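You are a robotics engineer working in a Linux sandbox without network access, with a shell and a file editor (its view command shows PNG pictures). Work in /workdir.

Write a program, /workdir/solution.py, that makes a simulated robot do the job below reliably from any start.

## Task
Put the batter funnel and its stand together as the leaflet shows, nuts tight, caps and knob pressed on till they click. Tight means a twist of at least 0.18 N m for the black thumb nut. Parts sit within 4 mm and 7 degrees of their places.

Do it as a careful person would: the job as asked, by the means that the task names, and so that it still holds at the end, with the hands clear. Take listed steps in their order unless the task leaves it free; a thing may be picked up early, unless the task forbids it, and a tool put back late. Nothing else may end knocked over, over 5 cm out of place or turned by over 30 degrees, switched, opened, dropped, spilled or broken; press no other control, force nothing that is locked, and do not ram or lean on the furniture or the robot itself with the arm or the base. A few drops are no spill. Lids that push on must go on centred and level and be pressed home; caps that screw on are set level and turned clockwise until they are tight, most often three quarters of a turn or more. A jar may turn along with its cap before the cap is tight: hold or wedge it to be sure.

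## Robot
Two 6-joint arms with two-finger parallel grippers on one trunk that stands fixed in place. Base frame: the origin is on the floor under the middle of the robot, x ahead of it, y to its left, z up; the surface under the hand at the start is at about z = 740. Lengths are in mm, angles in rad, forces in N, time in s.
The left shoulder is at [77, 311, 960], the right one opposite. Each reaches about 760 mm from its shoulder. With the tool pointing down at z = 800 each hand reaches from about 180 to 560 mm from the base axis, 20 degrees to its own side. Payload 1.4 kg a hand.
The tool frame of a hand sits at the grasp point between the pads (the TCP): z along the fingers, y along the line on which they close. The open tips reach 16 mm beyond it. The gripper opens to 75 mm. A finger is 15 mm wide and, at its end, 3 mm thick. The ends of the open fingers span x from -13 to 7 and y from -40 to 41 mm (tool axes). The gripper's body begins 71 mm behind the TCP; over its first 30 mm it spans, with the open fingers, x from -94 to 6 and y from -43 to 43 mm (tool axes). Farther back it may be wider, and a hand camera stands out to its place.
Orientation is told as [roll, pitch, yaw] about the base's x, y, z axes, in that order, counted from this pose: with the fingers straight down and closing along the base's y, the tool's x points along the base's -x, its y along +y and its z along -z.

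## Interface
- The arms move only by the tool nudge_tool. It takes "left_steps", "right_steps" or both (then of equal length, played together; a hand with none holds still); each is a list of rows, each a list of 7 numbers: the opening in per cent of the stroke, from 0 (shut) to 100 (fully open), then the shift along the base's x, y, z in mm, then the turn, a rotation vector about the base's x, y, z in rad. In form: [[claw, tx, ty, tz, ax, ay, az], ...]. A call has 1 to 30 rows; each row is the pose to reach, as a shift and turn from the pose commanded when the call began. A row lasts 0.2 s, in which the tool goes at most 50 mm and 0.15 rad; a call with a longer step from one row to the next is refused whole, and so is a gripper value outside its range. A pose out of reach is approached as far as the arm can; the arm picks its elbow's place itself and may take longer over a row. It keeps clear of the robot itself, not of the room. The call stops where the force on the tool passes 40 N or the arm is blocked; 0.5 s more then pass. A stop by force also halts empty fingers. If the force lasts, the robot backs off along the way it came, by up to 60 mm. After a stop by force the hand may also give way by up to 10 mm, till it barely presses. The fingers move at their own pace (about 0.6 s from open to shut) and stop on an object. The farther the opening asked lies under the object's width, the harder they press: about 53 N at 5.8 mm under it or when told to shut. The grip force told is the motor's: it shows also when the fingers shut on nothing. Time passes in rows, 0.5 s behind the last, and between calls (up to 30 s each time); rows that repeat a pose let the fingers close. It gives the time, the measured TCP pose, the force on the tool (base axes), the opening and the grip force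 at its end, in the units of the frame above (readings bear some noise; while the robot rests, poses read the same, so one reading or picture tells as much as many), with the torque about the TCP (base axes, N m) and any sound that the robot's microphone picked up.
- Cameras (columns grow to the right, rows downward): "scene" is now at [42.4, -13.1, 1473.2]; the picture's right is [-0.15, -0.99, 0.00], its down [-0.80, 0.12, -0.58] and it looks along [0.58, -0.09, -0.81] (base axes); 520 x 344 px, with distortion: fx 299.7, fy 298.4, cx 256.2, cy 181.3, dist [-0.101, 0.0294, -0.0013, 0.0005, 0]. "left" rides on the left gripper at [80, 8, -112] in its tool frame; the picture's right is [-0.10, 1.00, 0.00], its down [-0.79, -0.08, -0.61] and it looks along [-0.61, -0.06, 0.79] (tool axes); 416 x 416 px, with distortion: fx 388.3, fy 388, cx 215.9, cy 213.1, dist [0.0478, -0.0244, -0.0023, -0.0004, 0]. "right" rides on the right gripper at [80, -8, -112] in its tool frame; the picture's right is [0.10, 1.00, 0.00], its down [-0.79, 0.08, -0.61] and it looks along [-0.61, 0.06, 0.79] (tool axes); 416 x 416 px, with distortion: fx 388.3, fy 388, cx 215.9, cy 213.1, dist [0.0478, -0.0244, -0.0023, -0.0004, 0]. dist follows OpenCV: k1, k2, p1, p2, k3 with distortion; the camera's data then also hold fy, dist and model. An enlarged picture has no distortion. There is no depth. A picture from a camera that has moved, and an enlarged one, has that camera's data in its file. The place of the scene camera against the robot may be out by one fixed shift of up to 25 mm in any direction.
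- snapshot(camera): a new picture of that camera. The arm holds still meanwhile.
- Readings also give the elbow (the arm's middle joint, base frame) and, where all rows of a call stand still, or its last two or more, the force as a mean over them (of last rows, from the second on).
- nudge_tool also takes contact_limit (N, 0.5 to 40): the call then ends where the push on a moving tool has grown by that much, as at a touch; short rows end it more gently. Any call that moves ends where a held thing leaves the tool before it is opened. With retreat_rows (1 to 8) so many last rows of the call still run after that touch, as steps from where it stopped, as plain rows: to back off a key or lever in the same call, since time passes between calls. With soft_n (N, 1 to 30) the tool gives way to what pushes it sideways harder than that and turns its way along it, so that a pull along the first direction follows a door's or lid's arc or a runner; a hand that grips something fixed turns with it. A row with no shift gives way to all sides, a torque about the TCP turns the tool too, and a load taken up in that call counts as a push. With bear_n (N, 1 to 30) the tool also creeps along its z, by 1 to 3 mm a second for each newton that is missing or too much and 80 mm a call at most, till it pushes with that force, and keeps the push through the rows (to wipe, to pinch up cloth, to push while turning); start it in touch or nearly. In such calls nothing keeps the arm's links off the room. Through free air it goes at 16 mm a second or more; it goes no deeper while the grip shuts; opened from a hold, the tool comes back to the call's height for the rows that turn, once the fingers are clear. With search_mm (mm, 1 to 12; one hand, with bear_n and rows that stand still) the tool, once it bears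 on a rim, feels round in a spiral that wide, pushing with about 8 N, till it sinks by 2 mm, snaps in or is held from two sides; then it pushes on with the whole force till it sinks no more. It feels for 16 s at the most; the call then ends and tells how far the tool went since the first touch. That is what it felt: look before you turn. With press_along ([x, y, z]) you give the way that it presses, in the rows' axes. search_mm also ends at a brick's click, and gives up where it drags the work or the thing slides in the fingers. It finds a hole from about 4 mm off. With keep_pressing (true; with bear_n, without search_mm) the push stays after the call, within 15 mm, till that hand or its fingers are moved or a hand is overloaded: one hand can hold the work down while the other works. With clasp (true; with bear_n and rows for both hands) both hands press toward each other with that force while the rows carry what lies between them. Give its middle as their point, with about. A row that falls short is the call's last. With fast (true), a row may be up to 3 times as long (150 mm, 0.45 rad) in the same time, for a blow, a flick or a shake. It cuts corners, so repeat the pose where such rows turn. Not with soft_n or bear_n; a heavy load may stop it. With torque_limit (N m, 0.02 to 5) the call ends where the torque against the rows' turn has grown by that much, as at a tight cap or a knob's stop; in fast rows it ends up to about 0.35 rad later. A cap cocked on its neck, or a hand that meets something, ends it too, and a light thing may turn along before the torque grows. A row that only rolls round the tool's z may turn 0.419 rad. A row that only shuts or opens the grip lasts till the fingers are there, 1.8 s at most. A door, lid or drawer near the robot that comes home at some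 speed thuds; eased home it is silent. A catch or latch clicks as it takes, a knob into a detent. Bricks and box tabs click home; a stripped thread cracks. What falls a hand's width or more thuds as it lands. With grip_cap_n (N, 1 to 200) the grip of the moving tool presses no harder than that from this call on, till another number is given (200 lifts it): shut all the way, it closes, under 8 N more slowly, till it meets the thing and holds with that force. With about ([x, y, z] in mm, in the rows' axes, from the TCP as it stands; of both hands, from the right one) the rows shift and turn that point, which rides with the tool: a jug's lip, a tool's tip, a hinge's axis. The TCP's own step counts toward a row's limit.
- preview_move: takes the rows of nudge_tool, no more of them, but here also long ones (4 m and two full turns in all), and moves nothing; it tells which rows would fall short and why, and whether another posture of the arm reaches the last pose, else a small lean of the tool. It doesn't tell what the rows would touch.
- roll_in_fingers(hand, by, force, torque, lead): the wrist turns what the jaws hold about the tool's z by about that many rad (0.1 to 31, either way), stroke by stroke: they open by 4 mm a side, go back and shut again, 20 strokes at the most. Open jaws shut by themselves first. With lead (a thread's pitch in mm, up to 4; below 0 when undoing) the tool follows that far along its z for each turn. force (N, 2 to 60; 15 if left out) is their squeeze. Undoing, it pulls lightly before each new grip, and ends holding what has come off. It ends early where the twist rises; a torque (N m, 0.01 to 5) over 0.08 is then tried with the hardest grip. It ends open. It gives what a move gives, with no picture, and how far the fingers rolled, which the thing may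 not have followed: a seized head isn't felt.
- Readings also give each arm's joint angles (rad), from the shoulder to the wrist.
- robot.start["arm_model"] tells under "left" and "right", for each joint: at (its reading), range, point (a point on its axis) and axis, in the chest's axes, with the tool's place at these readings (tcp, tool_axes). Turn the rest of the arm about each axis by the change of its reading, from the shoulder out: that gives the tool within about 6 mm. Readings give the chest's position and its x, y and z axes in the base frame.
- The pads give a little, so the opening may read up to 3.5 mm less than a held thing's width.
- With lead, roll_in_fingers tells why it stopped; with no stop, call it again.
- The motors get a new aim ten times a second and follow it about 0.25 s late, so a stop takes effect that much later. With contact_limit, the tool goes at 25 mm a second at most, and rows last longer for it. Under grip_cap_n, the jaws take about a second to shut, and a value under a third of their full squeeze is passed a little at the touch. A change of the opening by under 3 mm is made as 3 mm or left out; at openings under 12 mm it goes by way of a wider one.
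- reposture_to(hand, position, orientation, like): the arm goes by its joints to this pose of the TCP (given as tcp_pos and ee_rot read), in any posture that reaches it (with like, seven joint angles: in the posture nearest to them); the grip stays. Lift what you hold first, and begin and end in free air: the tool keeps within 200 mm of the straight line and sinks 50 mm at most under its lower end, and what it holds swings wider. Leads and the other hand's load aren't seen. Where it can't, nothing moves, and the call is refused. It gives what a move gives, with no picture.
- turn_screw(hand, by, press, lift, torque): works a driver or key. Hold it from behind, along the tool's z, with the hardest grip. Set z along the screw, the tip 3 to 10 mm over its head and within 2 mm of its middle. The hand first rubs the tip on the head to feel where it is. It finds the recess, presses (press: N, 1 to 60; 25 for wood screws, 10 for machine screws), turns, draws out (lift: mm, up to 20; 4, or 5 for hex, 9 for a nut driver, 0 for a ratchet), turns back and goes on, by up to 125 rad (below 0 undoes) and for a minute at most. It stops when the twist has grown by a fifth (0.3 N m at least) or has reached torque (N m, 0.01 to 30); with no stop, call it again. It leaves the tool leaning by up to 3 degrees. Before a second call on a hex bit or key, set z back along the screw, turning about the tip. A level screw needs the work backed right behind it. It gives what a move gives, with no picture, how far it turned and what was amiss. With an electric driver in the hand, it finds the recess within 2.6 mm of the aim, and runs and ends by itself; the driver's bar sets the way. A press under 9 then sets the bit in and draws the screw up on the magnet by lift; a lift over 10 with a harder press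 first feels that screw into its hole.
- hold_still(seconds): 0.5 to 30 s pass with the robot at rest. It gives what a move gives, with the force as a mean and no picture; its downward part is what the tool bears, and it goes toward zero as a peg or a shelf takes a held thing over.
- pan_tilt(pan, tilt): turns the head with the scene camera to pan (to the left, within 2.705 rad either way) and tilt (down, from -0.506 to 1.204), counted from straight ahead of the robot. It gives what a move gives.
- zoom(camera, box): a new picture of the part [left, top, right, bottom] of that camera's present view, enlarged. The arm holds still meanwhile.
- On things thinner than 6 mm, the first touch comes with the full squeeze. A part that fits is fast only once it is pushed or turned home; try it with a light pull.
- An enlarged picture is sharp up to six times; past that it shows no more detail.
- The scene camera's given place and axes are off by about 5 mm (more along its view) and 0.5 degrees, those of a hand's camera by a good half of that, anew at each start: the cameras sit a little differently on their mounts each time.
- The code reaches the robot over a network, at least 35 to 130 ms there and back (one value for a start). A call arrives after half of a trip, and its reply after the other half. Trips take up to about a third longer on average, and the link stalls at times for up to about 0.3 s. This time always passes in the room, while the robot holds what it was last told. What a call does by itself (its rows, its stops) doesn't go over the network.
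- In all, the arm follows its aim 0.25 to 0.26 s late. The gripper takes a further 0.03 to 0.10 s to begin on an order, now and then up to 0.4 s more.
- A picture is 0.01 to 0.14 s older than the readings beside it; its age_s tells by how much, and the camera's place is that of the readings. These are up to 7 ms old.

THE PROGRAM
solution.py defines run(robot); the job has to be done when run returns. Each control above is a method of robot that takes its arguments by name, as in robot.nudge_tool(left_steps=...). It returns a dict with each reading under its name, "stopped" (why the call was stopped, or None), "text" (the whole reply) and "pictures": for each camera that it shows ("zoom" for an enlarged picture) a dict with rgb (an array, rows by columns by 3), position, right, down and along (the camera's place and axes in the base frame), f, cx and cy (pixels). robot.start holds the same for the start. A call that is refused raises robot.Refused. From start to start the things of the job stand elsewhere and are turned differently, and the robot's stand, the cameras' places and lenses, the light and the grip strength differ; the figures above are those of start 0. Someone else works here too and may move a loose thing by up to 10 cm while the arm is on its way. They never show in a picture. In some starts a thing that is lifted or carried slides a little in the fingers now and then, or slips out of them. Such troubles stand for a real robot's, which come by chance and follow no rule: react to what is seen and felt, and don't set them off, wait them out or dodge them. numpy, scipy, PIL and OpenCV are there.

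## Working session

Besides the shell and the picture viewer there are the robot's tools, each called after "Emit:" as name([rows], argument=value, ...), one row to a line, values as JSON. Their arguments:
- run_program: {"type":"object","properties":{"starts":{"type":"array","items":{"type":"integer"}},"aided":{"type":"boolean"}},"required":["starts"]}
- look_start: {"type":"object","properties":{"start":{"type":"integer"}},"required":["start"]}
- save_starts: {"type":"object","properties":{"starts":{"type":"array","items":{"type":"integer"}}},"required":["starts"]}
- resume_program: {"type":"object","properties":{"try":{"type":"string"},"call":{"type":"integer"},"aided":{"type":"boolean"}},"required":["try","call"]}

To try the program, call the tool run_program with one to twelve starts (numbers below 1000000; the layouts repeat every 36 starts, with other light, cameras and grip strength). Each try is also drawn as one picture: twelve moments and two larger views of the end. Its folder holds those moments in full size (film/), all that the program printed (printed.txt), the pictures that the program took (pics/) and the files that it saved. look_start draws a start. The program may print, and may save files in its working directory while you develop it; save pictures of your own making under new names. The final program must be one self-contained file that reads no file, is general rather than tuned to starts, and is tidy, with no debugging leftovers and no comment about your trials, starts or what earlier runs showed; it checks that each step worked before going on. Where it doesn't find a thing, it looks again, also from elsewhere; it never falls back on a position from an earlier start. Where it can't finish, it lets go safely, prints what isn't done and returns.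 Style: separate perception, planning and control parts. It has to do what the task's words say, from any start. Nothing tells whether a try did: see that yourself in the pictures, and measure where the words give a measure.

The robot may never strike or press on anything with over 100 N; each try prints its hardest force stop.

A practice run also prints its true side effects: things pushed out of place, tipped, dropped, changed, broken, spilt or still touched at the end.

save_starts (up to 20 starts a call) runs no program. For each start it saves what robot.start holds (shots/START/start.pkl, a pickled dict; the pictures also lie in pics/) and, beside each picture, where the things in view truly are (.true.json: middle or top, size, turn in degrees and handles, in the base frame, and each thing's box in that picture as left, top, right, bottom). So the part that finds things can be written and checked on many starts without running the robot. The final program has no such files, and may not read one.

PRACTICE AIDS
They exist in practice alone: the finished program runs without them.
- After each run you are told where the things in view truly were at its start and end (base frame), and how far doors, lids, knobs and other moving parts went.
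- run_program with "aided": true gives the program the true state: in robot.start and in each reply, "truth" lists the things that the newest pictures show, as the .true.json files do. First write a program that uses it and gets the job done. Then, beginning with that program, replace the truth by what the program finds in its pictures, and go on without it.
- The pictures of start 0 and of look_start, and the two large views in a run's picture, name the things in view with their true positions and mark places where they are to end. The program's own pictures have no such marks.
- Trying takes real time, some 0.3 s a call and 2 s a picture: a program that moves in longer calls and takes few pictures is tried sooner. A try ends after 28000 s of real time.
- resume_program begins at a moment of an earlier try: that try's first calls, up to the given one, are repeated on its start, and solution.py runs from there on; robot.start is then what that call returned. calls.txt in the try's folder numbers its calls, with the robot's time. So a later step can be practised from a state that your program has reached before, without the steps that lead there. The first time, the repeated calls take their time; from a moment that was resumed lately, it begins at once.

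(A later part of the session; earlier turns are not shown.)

View /workdir/pics/a.png

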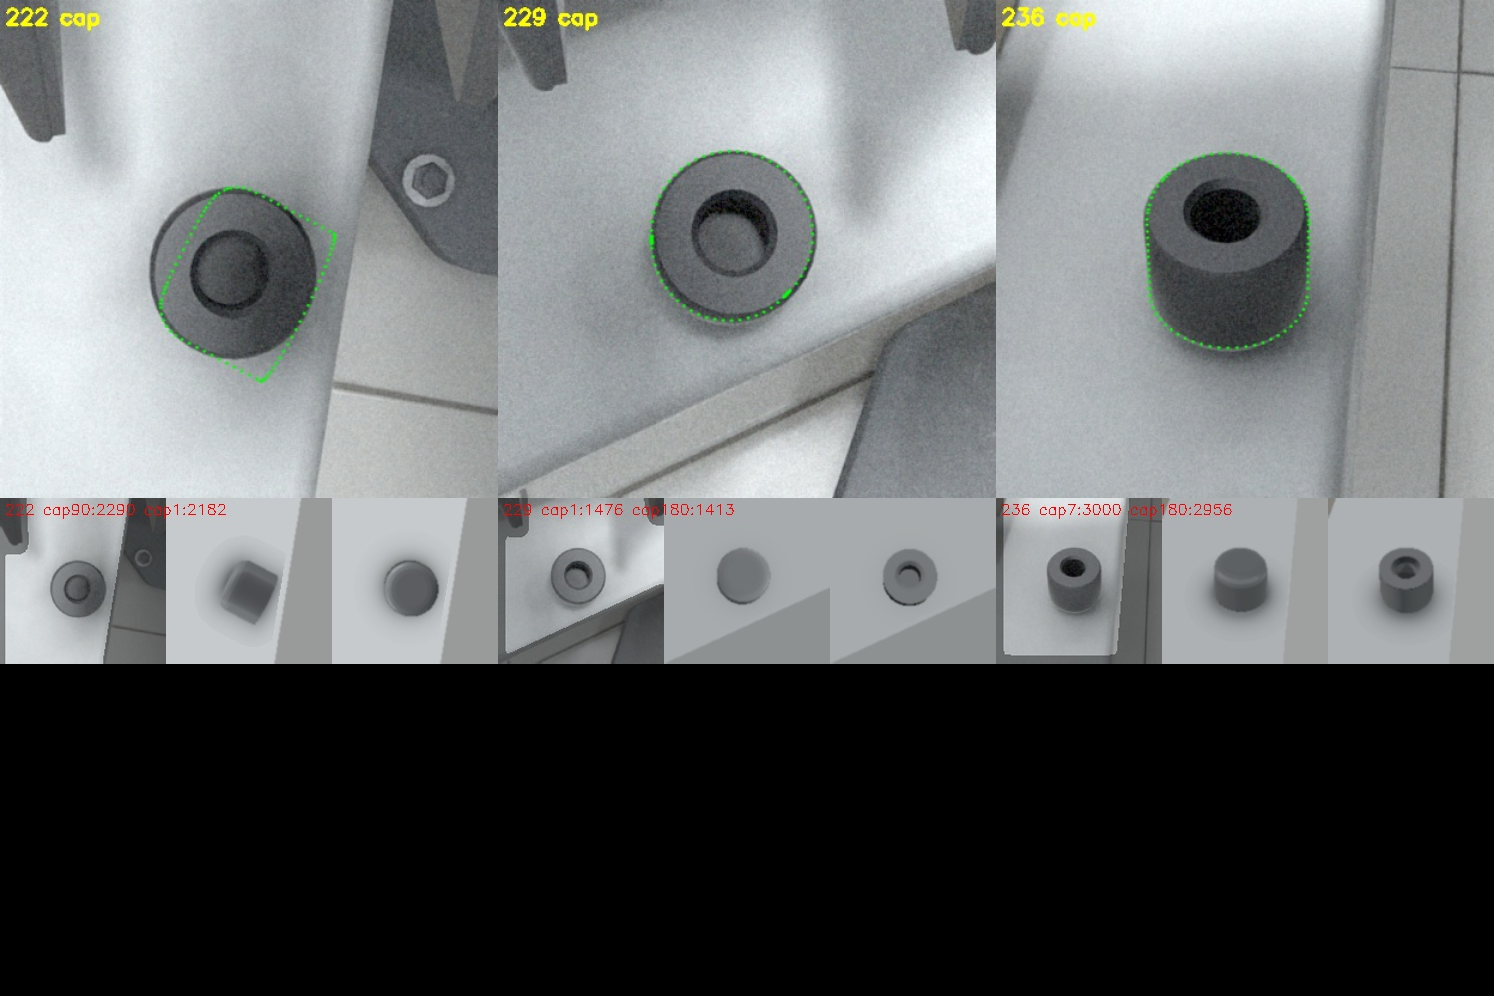

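```bash
cd /workdir && cat src/e_matching.py
```

```text
# ======================================================================================
# Perception: fitting the edges of known shapes to a picture
# ======================================================================================


class Lens:
    """How a camera, in the place where it is believed to be, maps the world to pixels."""

    def __init__(self, data, camera):
        self.camera, self.T = camera, camera.T
        self.size = np.array(np.shape(data["rgb"])[1::-1])
        self.f = np.array([data["f"], data.get("fy", data["f"])])
        self.centre = np.array([data["cx"], data["cy"]])
        self.dist = np.array(data.get("dist", np.zeros(5)), float)

    def depth(self, X):
        return (np.asarray(X, float) - self.T[:3, 3]) @ self.T[:3, 2]

    def project(self, X):
        P = (np.asarray(X, float) - self.T[:3, 3]) @ self.T[:3, :3]
        x, y = np.moveaxis(P[..., :2] / np.maximum(P[..., 2:], 1.0), -1, 0)
        if self.dist.any():
            k1, k2, p1, p2, k3 = self.dist
            r = np.minimum(x * x + y * y, 2.0)
            gain = 1 + r * (k1 + r * (k2 + r * k3))
            x, y = (x * gain + 2 * p1 * x * y + p2 * (r + 2 * x * x), y * gain + p1 * (r + 2 * y * y) + 2 * p2 * x * y)
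        return np.stack([x, y], -1) * self.f + self.centre

    def inside(self, X, border=3):
        u = self.project(X)
        return (self.depth(X) > 20) & (u > border).all(-1) & (u < self.size - 1 - border).all(-1)

    def rays(self, u):
        lens = np.array([[self.f[0], 0, self.centre[0]], [0, self.f[1], self.centre[1]], [0, 0, 1]])
        flat = cv2.undistortPoints(np.asarray(u, float).reshape(-1, 1, 2), lens, self.dist)[:, 0]
        return unit(np.c_[flat, np.ones(len(flat))] @ self.T[:3, :3].T)

    def scale_at(self, point):
        """Pixels for each mm at a point."""
        return self.f[0] / max(self.depth(point), 50)

    def on_level(self, u, z):
        rays = self.rays(u)
        return self.T[:3, 3] + rays * ((z - self.T[2, 3]) / rays[:, 2])[:, None]


class Picture(Lens):
    def __init__(self, data, camera):
        super().__init__(data, camera)
        self.rgb = np.asarray(data["rgb"])
        self.tones = (np.sqrt(self.rgb / np.float32(np.percentile(self.rgb, 98) + 20)) * 200).astype(np.float32)
        self.smooth = cv2.GaussianBlur(self.tones, (0, 0), 0.8)
        self._maps = {}

    def edge_maps(self, shrink):
        """How much each pixel of the shrunk picture looks like an edge, for eight directions of its normal."""
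        if shrink not in self._maps:
            small = cv2.resize(self.smooth, None, fx=1 / shrink, fy=1 / shrink, interpolation=cv2.INTER_AREA)
            gx, gy = cv2.Sobel(small, cv2.CV_32F, 1, 0) / 8, cv2.Sobel(small, cv2.CV_32F, 0, 1) / 8
            xx, xy, yy = (gx * gx).sum(2), (gx * gy).sum(2), (gy * gy).sum(2)
            maps = []
            for a in np.arange(8, dtype=np.float32) * np.float32(np.pi / 8):
                across = np.maximum(np.cos(a) ** 2 * xx + np.sin(2 * a) * xy + np.sin(a) ** 2 * yy, 0)
                edge = np.maximum(np.sqrt(across) - 1.5 * np.sqrt(np.maximum(xx + yy - across, 0)), 0)
                maps.append(cv2.GaussianBlur(edge / (edge + 6), (0, 0), 0.9))
            self._maps[shrink] = np.array(maps)
        return self._maps[shrink]

    def nearest_edges(self, u, normals, reach):
        """The offset of the likeliest edge along each normal, and a weight that is zero where there is none."""
        offsets = np.arange(-reach - 1.5, reach + 1.6, 0.5)
        profile = 0
        for aside in (-1.3, 0.0, 1.3):
            line = (u + aside * normals[:, ::-1] * [-1, 1])[:, None] + offsets[:, None] * normals[:, None]
            profile = profile + cv2.remap(self.smooth, line.astype(np.float32), None, cv2.INTER_CUBIC,
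                                          borderMode=cv2.BORDER_REPLICATE) / 3
        slope = np.linalg.norm(profile[:, 4:] - profile[:, :-4], axis=2) / 2
        before, here, after = slope[:, :-2], slope[:, 1:-1], slope[:, 2:]
        offsets = offsets[3:-3]
        strength = np.where((here >= before) & (here > after) & (here > 1.5), here / (here + 6), 0)
        pick = np.arange(len(u)), (strength * np.exp(-0.5 * (offsets / (0.6 * reach)) ** 2)).argmax(1)
        fine = 0.25 * (before - after)[pick] / np.minimum((before - 2 * here + after)[pick], -1e-6)
        return offsets[pick[1]] + np.clip(fine, -0.5, 0.5), strength[pick]


def unhidden(X, eye, bodies):
    """Which of the world points X are hidden from the eye by none of the bodies."""
    seen = np.ones(len(X), bool)
    if len(X):
        low, high = np.minimum(X.min(0), eye), np.maximum(X.max(0), eye)
        for body in bodies:
            corners = apply(body.T, body.shape.corners)
            if (corners.max(0) > low).all() and (corners.min(0) < high).all():
                back = inverse(body.T)
                seen[seen] = ~body.shape.blocks(apply(back, X[seen]), apply(back, eye))
    return seen


def visible_edges(picture, body, others, spacing):
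    """Samples (rows of Shape.edges) of the body's edges that the picture should show."""
    T, eye = body.T, picture.T[:3, 3]
    own_eye = apply(inverse(T), eye)
    rows = body.shape.edges(own_eye, spacing * np.linalg.norm(own_eye - body.shape.middle) / picture.f[0])
    rows = rows[picture.inside(apply(T, rows[:, :3]))]
    blockers = [body] + [b for b in others if b is not body]
    return rows[unhidden(apply(T, rows[:, :3] + 0.25 * rows[:, 6:9]), eye, blockers)]


def edge_geometry(picture, T, rows):
    """Where the samples lie in the picture, their outward normals there, and their motion for a twist of the body."""
    X = apply(T, rows[:, :3])
    u = picture.project(X)
    by_shift = np.stack([(picture.project(X + 0.01 * axis) - u) / 0.01 for axis in T[:3, :3].T], -1)
    tangent = unit(np.einsum("nij,nj->ni", by_shift, rows[:, 3:6]))
    normals = tangent[:, ::-1] * [-1, 1]
    normals *= np.where(np.einsum("ni,nij,nj->n", normals, by_shift, rows[:, 6:9]) < 0, -1, 1)[:, None]
    return u, normals, np.concatenate([by_shift, np.cross(rows[:, None, :3], by_shift)], 2)


def directions(normals):
    """Which of a picture's edge maps suits each normal."""
    return np.rint(np.arctan2(normals[:, 1], normals[:, 0]) / (np.pi / 8)).astype(int) % 8


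def search_offset(picture, u, normals, motion):
    """Among the errors x ~ N(0, 1) that move the samples u by motion @ x, the one that suits the picture best."""
    _, size, axes = np.linalg.svd(motion.reshape(-1, motion.shape[2]) / np.sqrt(len(u)), full_matrices=False)
    axes, size = axes[size > 0.7], size[size > 0.7]
    if len(size) == 0:
        return np.zeros(motion.shape[2])
    keep = np.linspace(0, len(u) - 1, min(len(u), 240)).astype(int)
    u, flat = u[keep], (motion[keep] @ axes.T).reshape(-1, len(size)).T
    direction, rng = directions(normals[keep]), np.random.default_rng(0)
    shrink = int(np.clip(2 ** np.round(np.log2(size[0] / 5)), 1, 8))
    x = 1.3 * rng.standard_normal((int(np.clip(60 * np.prod(1 + size[:3] / (2 * shrink)), 300, 5000)), len(size)))
    x[0] = 0
    for shrink in [s for s in (8, 8, 4, 4, 2, 2, 1, 1, 1) if s <= shrink]:
        maps = picture.edge_maps(shrink)
        where = np.rint((u + (x @ flat).reshape(len(x), -1, 2) + 0.5) / shrink - 0.5).astype(int)
        score = maps[direction, np.clip(where[..., 1], 0, maps.shape[1] - 1),
                     np.clip(where[..., 0], 0, maps.shape[2] - 1)].mean(1)
        best = x[np.argsort(-score * np.exp(-0.012 * (x * x).sum(1)))[:40]]
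        jitter = np.minimum(0.7 * shrink / size, 0.5) * rng.standard_normal((600, len(size)))
        x = np.vstack([best, np.repeat(best, 15, 0) + jitter])
    return best[0] @ axes


def edge_hits(offsets, strength, scale):
    return (np.abs(offsets) < 0.9 + 0.12 * scale) * np.minimum(strength / 0.33, 1)


@dataclass
class Match:
    """A fit of bodies to a picture: the share of their edges that was found, the length of those that should show,
    and what the fit would do to the belief.
    """

    score: float = 0.0
    length: float = 0.0
    surprise: float = 0.0
    belief: Belief = None
    change: np.ndarray = None
    shrinkage: np.ndarray = None
    hits: dict = field(default_factory=dict)

    def score_of(self, body):
        hits = self.hits.get(body, ())
        return np.mean(hits) if len(hits) >= 12 else 0.0

    def accept(self, least=0.45):
        good = self.score >= least and sum(map(len, self.hits.values())) >= 12
        if good:
            self.belief.restore(self.belief.save(), self.change)
            self.belief.P -= (self.shrinkage + self.shrinkage.T) / 2
        return good


def shape_doubt(picture, body, rows):
    """The covariance of the twist that small errors of a shape can feign: mostly a shift along the line of sight."""
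    sight = rows[:, :3].mean(0) - apply(inverse(body.T), picture.T[:3, 3])
    extent = rows[:, :3].std(0).max() + 1
    along = np.r_[sight * 0.12 / extent, 0, 0, 0]
    A = adjoint(pose(p=rows[:, :3].mean(0)))
    return A @ spread(0.07, 0.0003 + 0.06 / extent) @ A.T + np.outer(along, along)


def edge_information(G, offsets, weights, outline, scale, doubt):
    """The normal equations of one body's edges, allowing for outlines that seem a little too wide or narrow."""
    J = np.c_[G, outline]
    H, b = J.T @ (J * weights[:, None]), J.T @ (weights * offsets)
    own = H[6, 6] + 1 / (0.3 ** 2 + (0.06 * scale) ** 2)
    H, b = H[:6, :6] - np.outer(H[:6, 6], H[6, :6]) / own, b[:6] - H[:6, 6] * b[6] / own
    damping = np.linalg.inv(np.eye(6) + H @ doubt)
    return damping @ H, damping @ b


def match(picture, bodies, others=()):
    """Fit the bodies' edges to the picture, within what the belief allows. The belief stays as it is."""
    belief, camera = picture.camera.belief, picture.camera
    picture.T, saved = camera.T, belief.save()
    blockers = list(bodies) + [b for b in others if b not in bodies]
    seen = [(b, visible_edges(picture, b, blockers, 6)) for b in bodies]
    seen = [(b, rows) for b, rows in seen if len(rows) >= 4]
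    if not seen:
        return Match()
    bodies = [b for b, _ in seen]
    Z = np.vstack([b.relative_to(camera) for b in bodies])
    units = np.tile([1, 1, 1, 100, 100, 100], len(bodies))
    variance, axes = np.linalg.eigh(Z @ belief.P @ Z.T * np.outer(units, units))
    axes, sigma = axes[:, variance > 1e-6], np.sqrt(variance[variance > 1e-6])
    twists = (axes * sigma / units[:, None]).reshape(len(bodies), 6, -1)
    gain = belief.P @ Z.T @ (units[:, None] * axes / sigma)

    parts = [edge_geometry(picture, b.T, rows) for b, rows in seen]
    x = search_offset(picture, np.vstack([p[0] for p in parts]), np.vstack([p[1] for p in parts]),
                      np.vstack([p[2] @ B for p, B in zip(parts, twists)]))
    for turn, reach in enumerate((5, 4, 3, 2.5, 2.5)):
        belief.restore(saved, gain @ x)
        picture.T = camera.T
        if turn in (0, 2):
            samples = [visible_edges(picture, b, blockers, 4) for b in bodies]
        found = []
        for body, rows, B in zip(bodies, samples, twists):
            if len(rows):
                u, normals, motion = edge_geometry(picture, body.T, rows)
                scale = picture.scale_at(apply(body.T, body.shape.middle))
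                found.append((np.einsum("ni,nij->nj", normals, motion), *picture.nearest_edges(u, normals, reach),
                              rows[:, 9], scale, shape_doubt(picture, body, rows), B, body))
        start = x
        for _ in range(3):
            H, b = np.eye(len(x)), np.zeros(len(x))
            for G, offsets, strength, outline, scale, doubt, B, _ in found:
                weights = 2 * strength / (1 + ((offsets - G @ B @ (x - start)) / (0.25 * reach)) ** 2)
                A, pull = edge_information(G, offsets, weights, outline, scale, doubt)
                H += B.T @ A @ B
                b += B.T @ (pull + A @ B @ start)
            x = np.linalg.solve(H, b)
    belief.restore(saved)
    picture.T = camera.T
    if not found:
        return Match()
    hits = {body: edge_hits(offsets - G @ B @ (x - start), strength, scale)
            for G, offsets, strength, _, scale, _, B, body in found}
    every = np.concatenate(list(hits.values()))
    return Match(every.mean(), 4 * len(every) / scale, float(np.sqrt(x @ x)), belief, gain @ x,
                 gain @ (np.eye(len(x)) - np.linalg.inv(H)) @ gain.T, hits)
```

```bash
cd /workdir && sed -n 1,200p dev/ba2.py | head -70; for s in 0 4 8 16; do grep "look.* [lr] .*drip cup" runs/034_start$s/log.txt | head -9 | cut -d' ' -f4,5,8 | tr '\n' ' '; echo; done
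```

```text
from tools import *
class PB:
    def __init__(s,fn,par,T,sig=(2,0.0),free=None):
        s.fn=fn; s.par=par; s.T=T; s.sig=np.sqrt(np.diag(spread(*sig))); s.free=list(par) if free is None else free; s.shape=fn(par)
def ba(views,reaches=(10,8,6,4,3,3,2,2),par_sig=1.0,px=3,cam_sig=(0.7,.002),coarse=True,extra=()):
    """views: (pic, bodies)"""
    bodies=[]
    for v in views:
        for b in v[1]:
            if b not in bodies: bodies.append(b)
    N=6*len(views); idx={}
    for b in bodies:
        idx[id(b)]=N;N+=6
        for k in b.free:
            if (id(b.par),k) not in idx: idx[id(b.par),k]=N;N+=1
    cs=np.sqrt(np.diag(spread(*cam_sig))); total=np.zeros(N)
    piv=[p.T@pose(p=[0,0,140]) for p,_ in views]
    if coarse:
        for i,(pic,bs) in enumerate(views):
            parts=[]
            for b in bs:
                E=visible_edges(pic,b,bs,5)
                if len(E)<3: continue
                u,n,m=edge_geometry(pic,b.T,E); parts.append((u,n,-m@adjoint(inverse(b.T)@piv[i])*cs*1.6))
            x=search_offset(pic,*[np.vstack([p[k] for p in parts]) for k in range(3)])*1.6
            pic.T=piv[i]@small_pose(x*cs)@inverse(piv[i])@pic.T; total[6*i:6*i+6]+=x
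    for reach in reaches:
        rows=[]; alt={id(b):[b.fn({**b.par,k:b.par[k]+1e-3}) for k in b.free] for b in bodies}
        for i,(pic,bs) in enumerate(views):
            for b in bs:
                E=visible_edges(pic,b,list(bs)+list(extra),px)
                if len(E)<3: continue
                u,n,m=edge_geometry(pic,b.T,E); G=np.einsum('ni,nij->nj',n,m)
                r=reach*(1 if pic.f[0]>1000 else .6); r=max(1.5,round(r*2)/2)
                off,w=pic.nearest_edges(u,n,r)
                cols=[*range(6*i,6*i+6),*range(idx[id(b)],idx[id(b)]+6)]; J=[-G@adjoint(inverse(b.T)@piv[i])*cs,G*b.sig]
                e=apply(inverse(b.T),pic.T[:3,3]); step=px*np.linalg.norm(e-b.shape.middle)/pic.f[0]
                from scipy.spatial import cKDTree
                for k,sh in zip(b.free,alt[id(b)]):
                    E2=sh.edges(e,step); dd,j=cKDTree(np.c_[E2[:,:3],E2[:,6:9]]).query(np.c_[E[:,:3],E[:,6:9]])
                    d=(E2[j,:3]-E[:,:3])/1e-3; d[np.abs(d).max(1)>60]=0
                    cols.append(idx[id(b.par),k]); J.append((d*G[:,:3]).sum(1)[:,None]*par_sig)
                rows.append((np.array(cols),np.hstack(J),off,w*.3,r/4))
        x=np.zeros(N)
        for _ in range(5):
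            H=np.eye(N);r=-total.copy()
            for c,J,off,w,s in rows:
                ww=w/(1+((off-J@x[c])/s)**2); H[np.ix_(c,c)]+=J.T@(J*ww[:,None]); r[c]+=J.T@(ww*off)
            x=np.linalg.solve(H,r)
        total+=x
        for i,(pic,bs) in enumerate(views): pic.T=piv[i]@small_pose(x[6*i:6*i+6]*cs)@inverse(piv[i])@pic.T
        done=set()
        for b in bodies:
            b.T=b.T@small_pose(b.sig*x[idx[id(b)]:idx[id(b)]+6])
            for k in b.free:
                if (id(b.par),k) not in done: b.par[k]+=par_sig*x[idx[id(b.par),k]]; done.add((id(b.par),k))
        for b in bodies: b.shape=b.fn(b.par)
    seen=set()
    for b in bodies:
        if id(b.par) not in seen: print('  ',{k:round(float(v),2) for k,v in b.par.items()},b.T[:3,3])
        seen.add(id(b.par))
def lathe(text):
    def fn(p): return Shape([(0,0,eval(text,dict(p,fillet=fillet)))])
    return fn
def fillet(r,z,rad,top=True):
    a=np.linspace(0,np.pi/2,5)
    return [(r-rad+rad*np.cos(t),z-rad+rad*np.sin(t)) for t in a] if top else [(r-rad+rad*np.sin(t),z+rad-rad*np.cos(t)) for t in a]
def show(views,f='../pics/a.png',cols=5,size=360):
    ims=[]
    for p,bs in views:
105 l drip 106 l drip 107 l drip 108 r drip 109 l drip 110 r drip 111 l drip 112 r drip 113 l drip 
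87 l drip 88 l drip 89 l drip 90 r drip 91 l drip 92 r drip 93 l drip 94 r drip 95 l drip 
154 r drip 155 r drip 156 r drip 157 l drip 158 r drip 159 l drip 160 r drip 161 l drip 162 r drip 
143 l drip 144 l drip 145 l drip 146 r drip 147 l drip 148 r drip 149 l drip 150 r drip 151 l drip 
```

```bash
cd /workdir; ls; wc -l src/*.py
```

```text
build.py
dev
lg.sh
lk.py
lk2.py
lk3.py
mont.py
pics
runs
shots
show_truth.py
sol.sh
solution.py
src
start0
stats_truth.py
   251 src/a_geometry.py
   261 src/b_shapes.py
    82 src/c_kinematics.py
   170 src/d_belief.py
   246 src/e_matching.py
   333 src/f_finding.py
   228 src/g_scene.py
   321 src/h_planning.py
   287 src/i_control.py
   564 src/j_job.py
  2743 total
```

```bash
cd /workdir; cat src/b_shapes.py
```

```text
# ======================================================================================
# Models of the parts, their surroundings and the hand
# ======================================================================================

TABLE_Z, BOARD_Z, PLATE_Z = 740.0, 752.0, 766.0
TABLE_EDGE, BOARD_HALF = -212.0, np.array([160.0, 430.0])
SOCKETS = [(76 * np.cos(a), 76 * np.sin(a)) for a in np.radians([0, 135, -135])]
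STUDS = [(0.0, 76.0), (0.0, -76.0)]
PEGS = [(-98.0, 24.0), (-98.0, -24.0)]
LEG_HOLDERS = [(125.0, 269.0), (125.0, 327.0), (125.0, 385.0)]
ROD_HOLDER, FUNNEL_HOLDER, RING_REST = (115.0, -155.0), (70.0, -310.0), (-30.0, 310.0)
SHOULDER, RING_THICKNESS, STUD_TOP, EAR_Z, EAR_THICKNESS, BRIDGE_TOP, COLLAR_TOP = 136.0, 6.6, 47.0, 106.0, 2.3, 26.0, 98.0


def tube(inner, outer, z0, z1):
    return [(inner, z0), (outer, z0), (outer, z1), (inner, z1), (inner, z0)]


def dome(radius, height, fillet):
    return [(radius - fillet * (1 - np.cos(a)), height - fillet * (1 - np.sin(a)))
            for a in np.linspace(0, np.pi / 2, 5)] + [(0, height)]


def lathed(profile):
    return Shape([(0, 0, profile)])


def nozzle(tip, bore):
    return lathed([(bore, 1.2), (bore + 1.2, 0), (11, 0), (11, 10.5), (tip, 22.5), (bore, 22.5), (bore, 1.2)])


PLATE = Shape([(x, y, [(11.5, 0), (11.5, 24), (7.75, 24), (6.25, 22.5), (6.25, 0)]) for x, y in SOCKETS]
              + [(x, y, [(0, 0), (2.55, 0), (2.55, 13), (1.5, 15), (0, 15)]) for x, y in PEGS]
              + [(0, 0, [(31.5, 0), (31.5, 4.2), (28.6, 4.2), (28.6, 0)])],
              [prism(rounded_box(-119.6, 94.7, -94.6, 94.6, 21.6), -10.4, 0)])
SOCKETS_AND_PEGS = Shape(PLATE.lathes[:5])
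LEG = lathed([(0, 0), (5, 0), (6, 1), (6, SHOULDER), (3.5, SHOULDER), (3.5, 148.9), (2, 152), (0, 152)])
CUP = lathed([(0, 0), (27.5, 0), (27.5, 22), (25.1, 22), (25.1, 2.4), (0, 2.4)])
NARROW_NOZZLE, WIDE_NOZZLE = nozzle(5.5, 2.9), nozzle(6.0, 3.3)
CAP = lathed([(0, 11), (3.6, 11), (3.6, 1.3), (4.9, 0), (8.9, 0)] + dome(8.9, 13.7, 3.6))
KNOB = lathed([(0, 12), (3.6, 12), (3.6, 1.3), (4.9, 0), (12, 0), (13, 1)] + dome(13, 22, 4))
NUT = lathed([(3.2, 1), (4.2, 0), (7.3, 0), (7.3, 4.8), (12.7, 4.8), (12.7, 12.9), (11.6, 14), (7.55, 14), (7.5, 13.95),
              (3.2, 13.95), (3.2, 1)])
SPRING = lathed(tube(5.5, 6.9, 0, 26))
ROD = lathed([(0, 0), (5.2, 0), (5.2, 25.4), (10.65, 30.8), (3.5, 36.8), (3.5, 94), (8, 94), (8, COLLAR_TOP),
              (3.5, COLLAR_TOP), (3.5, 155.8), (1.8, 161), (0, 161)])
RING = Shape([(0, 0, [(58.3, 0), (70.1, 0), (70.1, 6.25), (60.4, 6.25), (58.3, 4.3), (58.3, 0)])]
             + [(x, y, tube(4.0, 11.4, 0, RING_THICKNESS)) for x, y in SOCKETS]
             + [(x, y, [(0, 0), (11.4, 0), (11.4, RING_THICKNESS), (2.85, RING_THICKNESS), (2.85, STUD_TOP - 1.5),
                        (2, STUD_TOP), (0, STUD_TOP)]) for x, y in STUDS])
BEAD = [(55 + 0.95 * np.cos(a), 125 + 0.95 * np.sin(a)) for a in np.radians(np.arange(-50, 231, 35))]
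FUNNEL = Shape([(0, 0, [(5.7, 0), (6.9, 0), (6.9, 24.5), (55, 88), (55, 123.5), *BEAD, (54.5, 123.5), (54.5, 88.3),
                        (5.7, 25), (5.7, 0)])]
               + [(x, y, tube(3.7, 10, EAR_Z, EAR_Z + EAR_THICKNESS)) for x, y in STUDS],
               [box(-7.5, 7.5, side * 54.7, side * 69.5, EAR_Z + 0.1, EAR_Z + EAR_THICKNESS + 0.1) for side in (1, -1)])
BRIDGE = Shape([(x, y, [(3.3, 20), (3.3, 0), (7.6, 0), (7.6, 20)]) for x, y in STUDS]
               + [(x, y, [(3.6, 25), (3.6, 26.05), (0, 26.05)]) for x, y in [(0, 0), *STUDS]],
               [prism(rounded_box(-13, 13, -88.3, 88.3, 11), 19.2, BRIDGE_TOP)])

BOARD = Shape(hulls=[prism(rounded_box(-160, 160, -430, 430, 12), TABLE_Z, BOARD_Z)])
HOLDERS = Shape([(x, y, tube(7.1, 13.9, BOARD_Z, BOARD_Z + 21.5)) for x, y in LEG_HOLDERS]
                + [(*ROD_HOLDER, tube(6, 13, BOARD_Z, BOARD_Z + 19.6)),
                   (*FUNNEL_HOLDER, tube(8.9, 24, BOARD_Z, BOARD_Z + 22.7))],
                [box(RING_REST[0] + x - 3.8, RING_REST[0] + x + 3.8, RING_REST[1] - 74, RING_REST[1] + 74,
                     BOARD_Z, BOARD_Z + 10) for x in (-38, 33.5)])
TABLE = Shape(hulls=[box(TABLE_EDGE, 500, -720, 720, TABLE_Z - 40, TABLE_Z)])
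TOWEL = Shape(hulls=[box(25, 340, 490, 690, TABLE_Z, TABLE_Z + 50)])
LEAFLET = Shape(hulls=[box(200, 400, -260, 300, TABLE_Z, TABLE_Z + 1) + box(280, 400, -260, 300, 1060, 1061)])
LOW_CLUTTER, TALL_CLUTTER = (Shape(hulls=[box(TABLE_EDGE, 500, -720, 720, TABLE_Z - 40, BOARD_Z + height)]) for height in (22, 125))
PLATFORM = Shape(hulls=[box(-200, 168, -428, 428, 796, 864)])

# A finger as (z, x of its slanted front edge, thickness); its back edge is straight.
FINGER_SECTIONS = np.array([(16, -5, 3), (-18, -33.5, 8.5), (-37, -52, 17), (-47, -71, 21),
                            (-55, -94, 25), (-72, -94, 25)], float)
FINGER_BACK = 7.0
PAD = np.array([1.0, 0.0, 9.0])
FULL_OPENING = 75.0
OPEN_FINGERTIPS = Shape(hulls=[[(x, side * (FULL_OPENING / 2 + y), z)
                                for z, xs, ys in ((16, (-5.4, 6.5), (0.2, 3.0)), (-18, (-33.5, 7.5), (0.95, 8.5)))
                                for x in xs for y in ys] for side in (1, -1)])


LIMBS = [lathed([(0, -30), (50, -30), (50, 110), (80, 150), (80, 335), (0, 335)]),
         lathed([(0, -30), (58, -30), (58, 290), (0, 290)]), lathed([(0, -45), (60, -45), (95, 30), (95, 100), (0, 100)])]


@lru_cache(None)
def hand_shape(opening):
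    """The hand as it hides things from the cameras."""
    slices = [[(x, side * (opening / 2 + y), z) for z, front, thickness in sections
               for x in (front - 0.5, FINGER_BACK + 0.5) for y in (0.2, thickness + 0.5)]
              for side in (1, -1) for sections in (FINGER_SECTIONS[:2], FINGER_SECTIONS[1:])]
    return Shape([(-44, 0, [(0, -200), (31, -200), (31, -92), (0, -92)])], slices + [box(-94, 9, -43, 43, -92, -63)])


@lru_cache(None)
def hand_balls(opening):
    """Balls (x, y, z, radius) that cover the hand. Away from the fingertips they are wider, for safety."""
    balls = []
    for z in (14.5, 10, 4, -3, -11, -20, -31, -44, -60):
        front, thickness = (np.interp(-z, -FINGER_SECTIONS[:, 0], FINGER_SECTIONS[:, k]) for k in (1, 2))
        r = thickness / 2
        for x in np.linspace(front + r, FINGER_BACK - r, int((FINGER_BACK - front) / (2 * r + 3)) + 2):
            balls += [(x, side * (opening / 2 + r), z, r + max(0.0, -0.06 * z)) for side in (1, -1)]
    balls += [(x, y, -81, 17) for x in np.linspace(-83, -4, 5) for y in np.linspace(-33, 33, 4)]
    balls += [(-44, 0, z, 38) for z in (-110, -140, -172)] + [(-80, 0, -102, 24)]
    balls += [(x, 0, -122, 12) for x in (0, 18, 36, 54)]
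    return np.array(balls + [(86, 0, -119, 26)], float)


@dataclass(eq=False)
class Rest:
    """A way to lie on a level floor: the tilt from upright and, if a part may be set down so, how far off that."""

    tilt: float
    leeway: float = 0.0


@dataclass(eq=False)
class Kind:
    """A kind of part. A hold is a point between the pads, the fingers' heading there and the width they meet.

    The shape looks the same after each of so many turns about its axis (0: any). Homes are its holders on the board,
    and insert is the radius of a core of another colour.
    """

    name: str
    shape: Shape
    colour: str
    holds: list
    rests: list
    turns: int = 0
    flips: bool = False
    squeeze: float = 30.0
    homes: tuple = ()
    insert: float = 0.0

    @property
    def width(self):
        return self.holds[0][2]

    @property
    def size(self):
        return (self.shape.high - self.shape.low).max()

    @property
    def large(self):
        return self.size > 80

    @cached_property
    def symmetries(self):
        count = self.turns or 24
        spins = pose(turning(EZ, np.arange(count) * 2 * np.pi / count))
        flip = pose(turning(EX, np.pi), self.shape.high[2] * EZ)
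        return np.concatenate([spins, spins @ flip]) if self.flips else spins

    def aligned(self, T, like):
        """Of the poses that look the same as T, the one whose axes lie nearest to those of another pose."""
        options = T @ self.symmetries
        T = options[(options[:, :3, :3] * like[:3, :3]).sum((1, 2)).argmax()]
        return T if self.turns else pose(swing(like[:3, 2], T[:3, 2]) @ like[:3, :3], T[:3, 3])

    def orientations(self, tilt, step):
        """The axes of the poses with this tilt, about a step apart."""
        level = abs(np.sin(tilt)) < 0.01
        if level and not self.turns:
            return turning(EY, [tilt])
        whole = 2 * np.pi / (self.turns if level else 1 + self.flips)
        headings = turning(EZ, np.linspace(0, whole, int(whole / step) + 1, endpoint=False))
        spins = turning(EZ, [0.0] if level or not self.turns else [-0.6, 0.0, 0.6])
        return (headings[:, None] @ turning(EY, tilt) @ spins).reshape(-1, 3, 3)

    def centred(self, R, middle):
        return pose(R, middle - R @ self.shape.middle)

    def half_height(self, R):
        return -((self.shape.skin - self.shape.middle) @ R[2]).min()


def across(width, *heights):
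    return [((0, 0, z), 0.0, width) for z in heights]


def along_wall(radius, z, width, degrees):
    return [((radius * np.cos(a), radius * np.sin(a), z), a + side * np.pi / 2, width)
            for a in np.radians(degrees) for side in (1, -1)]


LYING, UPSIDE_DOWN = np.pi / 2, np.pi
NOZZLE_RESTS = [Rest(0, 0.55), Rest(LYING), Rest(1.97, 0.2), Rest(UPSIDE_DOWN)]
CAP_RESTS = [Rest(0, 0.5), Rest(LYING, 0.37), Rest(UPSIDE_DOWN)]
RING_HOLDS = along_wall(64, 3.5, 12, [side * a for side in (1, -1) for a in (25, 45, 65, 112, 160)] + [180])
KINDS = {kind.name: kind for kind in [
    Kind("wide nozzle", WIDE_NOZZLE, "yellow", across(22, 4, 8), NOZZLE_RESTS),
    Kind("narrow nozzle", NARROW_NOZZLE, "blue", across(22, 4, 8), NOZZLE_RESTS),
    Kind("drip cup", CUP, "red", across(55, 13), [Rest(0, 0.55), Rest(LYING, 0.2), Rest(UPSIDE_DOWN)], squeeze=15.0),
    Kind("leg", LEG, "steel", across(12, 115, 90), [Rest(LYING, 0.02)], homes=[(*xy, BOARD_Z) for xy in LEG_HOLDERS]),
    Kind("carrier ring", RING, "red", RING_HOLDS, [Rest(0, 0.02)], turns=1, squeeze=50.0, homes=[(*RING_REST, BOARD_Z + 10)]),
    Kind("cap", CAP, "black", across(18, 4, 8), CAP_RESTS, squeeze=50.0),
    Kind("funnel", FUNNEL, "steel", along_wall(54.7, 120, 3, range(-60, 61, 15)), [Rest(0), Rest(1.08, 0.02)], turns=2,
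         squeeze=50.0, homes=[(*FUNNEL_HOLDER, BOARD_Z)]),
    Kind("valve rod", ROD, "steel", across(7, 147), [Rest(LYING, 0.02)], homes=[(*ROD_HOLDER, BOARD_Z)]),
    Kind("spring", SPRING, "coiled", across(13.8, 17), [Rest(0, 0.2), Rest(LYING, 0.4)], flips=True, squeeze=15.0),
    Kind("bridge", BRIDGE, "black", [((0, y, 22), np.pi / 2, 26) for y in (-45, -22, 0, 22)], [Rest(0, 0.02)],
         turns=2, squeeze=50.0),
    Kind("thumb nut", NUT, "black", across(25, 8, 11), [Rest(0, 0.37), Rest(LYING, 0.2), Rest(UPSIDE_DOWN)], squeeze=50.0,
         insert=7.5),
    Kind("knob", KNOB, "red", across(26, 7, 14), CAP_RESTS, squeeze=50.0),
]}


@dataclass(eq=False)
class Place:
    """Where a part belongs, in the frame of what carries it.

    The part first engages at the height entry above its place, with its point tip; clear is the height at which it
    can be brought in from the side, and stop the one at which it comes to rest before it is pressed or screwed home.
    The guides are the places of other parts that it has to meet. Sway is its play (shift, turn) once it is fitted.
    """

    name: str
    kind: str
    carrier: str
    at: tuple
    entry: float
    finish: str = "rest"
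    clear: float = 0.0
    tip: tuple = (0.0, 0.0, 0.0)
    guides: tuple = ()
    lever: float = 12.0
    pitch: float = 0.45
    stop: float = 0.0
    sway: tuple = (0.2, 0.004)

    def __post_init__(self):
        self.clear = max(self.clear, self.entry + 14)


LEGS = ("far leg", "left leg", "right leg")
BRIDGE_Z = RING_THICKNESS + EAR_THICKNESS
PLACES = [
    Place("wide nozzle", "wide nozzle", "plate", (*PEGS[1], 0), 15),
    Place("narrow nozzle", "narrow nozzle", "plate", (*PEGS[0], 0), 15),
    Place("drip cup", "drip cup", "plate", (0, 0, 0), 4.2, clear=32, lever=25),
    *[Place(name, "leg", "plate", (x, y, 0), 24, lever=30, pitch=0.6, sway=(0.1, 0.012))
      for name, (x, y) in zip(LEGS, SOCKETS)],
    Place("carrier ring", "carrier ring", "plate", (0, 0, SHOULDER), 16, guides=LEGS, lever=70,
          sway=((1.8, 1.8, 0.3), (0.004, 0.004, 0.025))),
    *[Place("cap on the " + name, "cap", "carrier ring", (x, y, RING_THICKNESS), 16 - RING_THICKNESS, "click",
            pitch=0.3, stop=2) for name, (x, y) in zip(LEGS, SOCKETS)],
    Place("funnel", "funnel", "carrier ring", (0, 0, RING_THICKNESS - EAR_Z), STUD_TOP - RING_THICKNESS, clear=125,
          tip=(0, 0, EAR_Z), lever=70),
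    Place("valve rod", "valve rod", "funnel", (0, 0, 2), 24, clear=140, lever=30, pitch=0.6, sway=(0.3, 0.012)),
    Place("spring", "spring", "valve rod", (0, 0, COLLAR_TOP), 161 - COLLAR_TOP, pitch=0.7),
    Place("bridge", "bridge", "carrier ring", (0, 0, BRIDGE_Z), STUD_TOP - BRIDGE_Z, guides=("valve rod", "funnel"),
          lever=70),
    *[Place(side + " thumb nut", "thumb nut", "carrier ring", (x, y, BRIDGE_Z + BRIDGE_TOP),
            STUD_TOP - BRIDGE_Z - BRIDGE_TOP, "screw", guides=("bridge",), stop=6)
      for side, (x, y) in zip(("left", "right"), STUDS)],
    Place("knob", "knob", "valve rod", (0, 0, 149.4), 11.6, "click", guides=("bridge",), stop=2),
]
```

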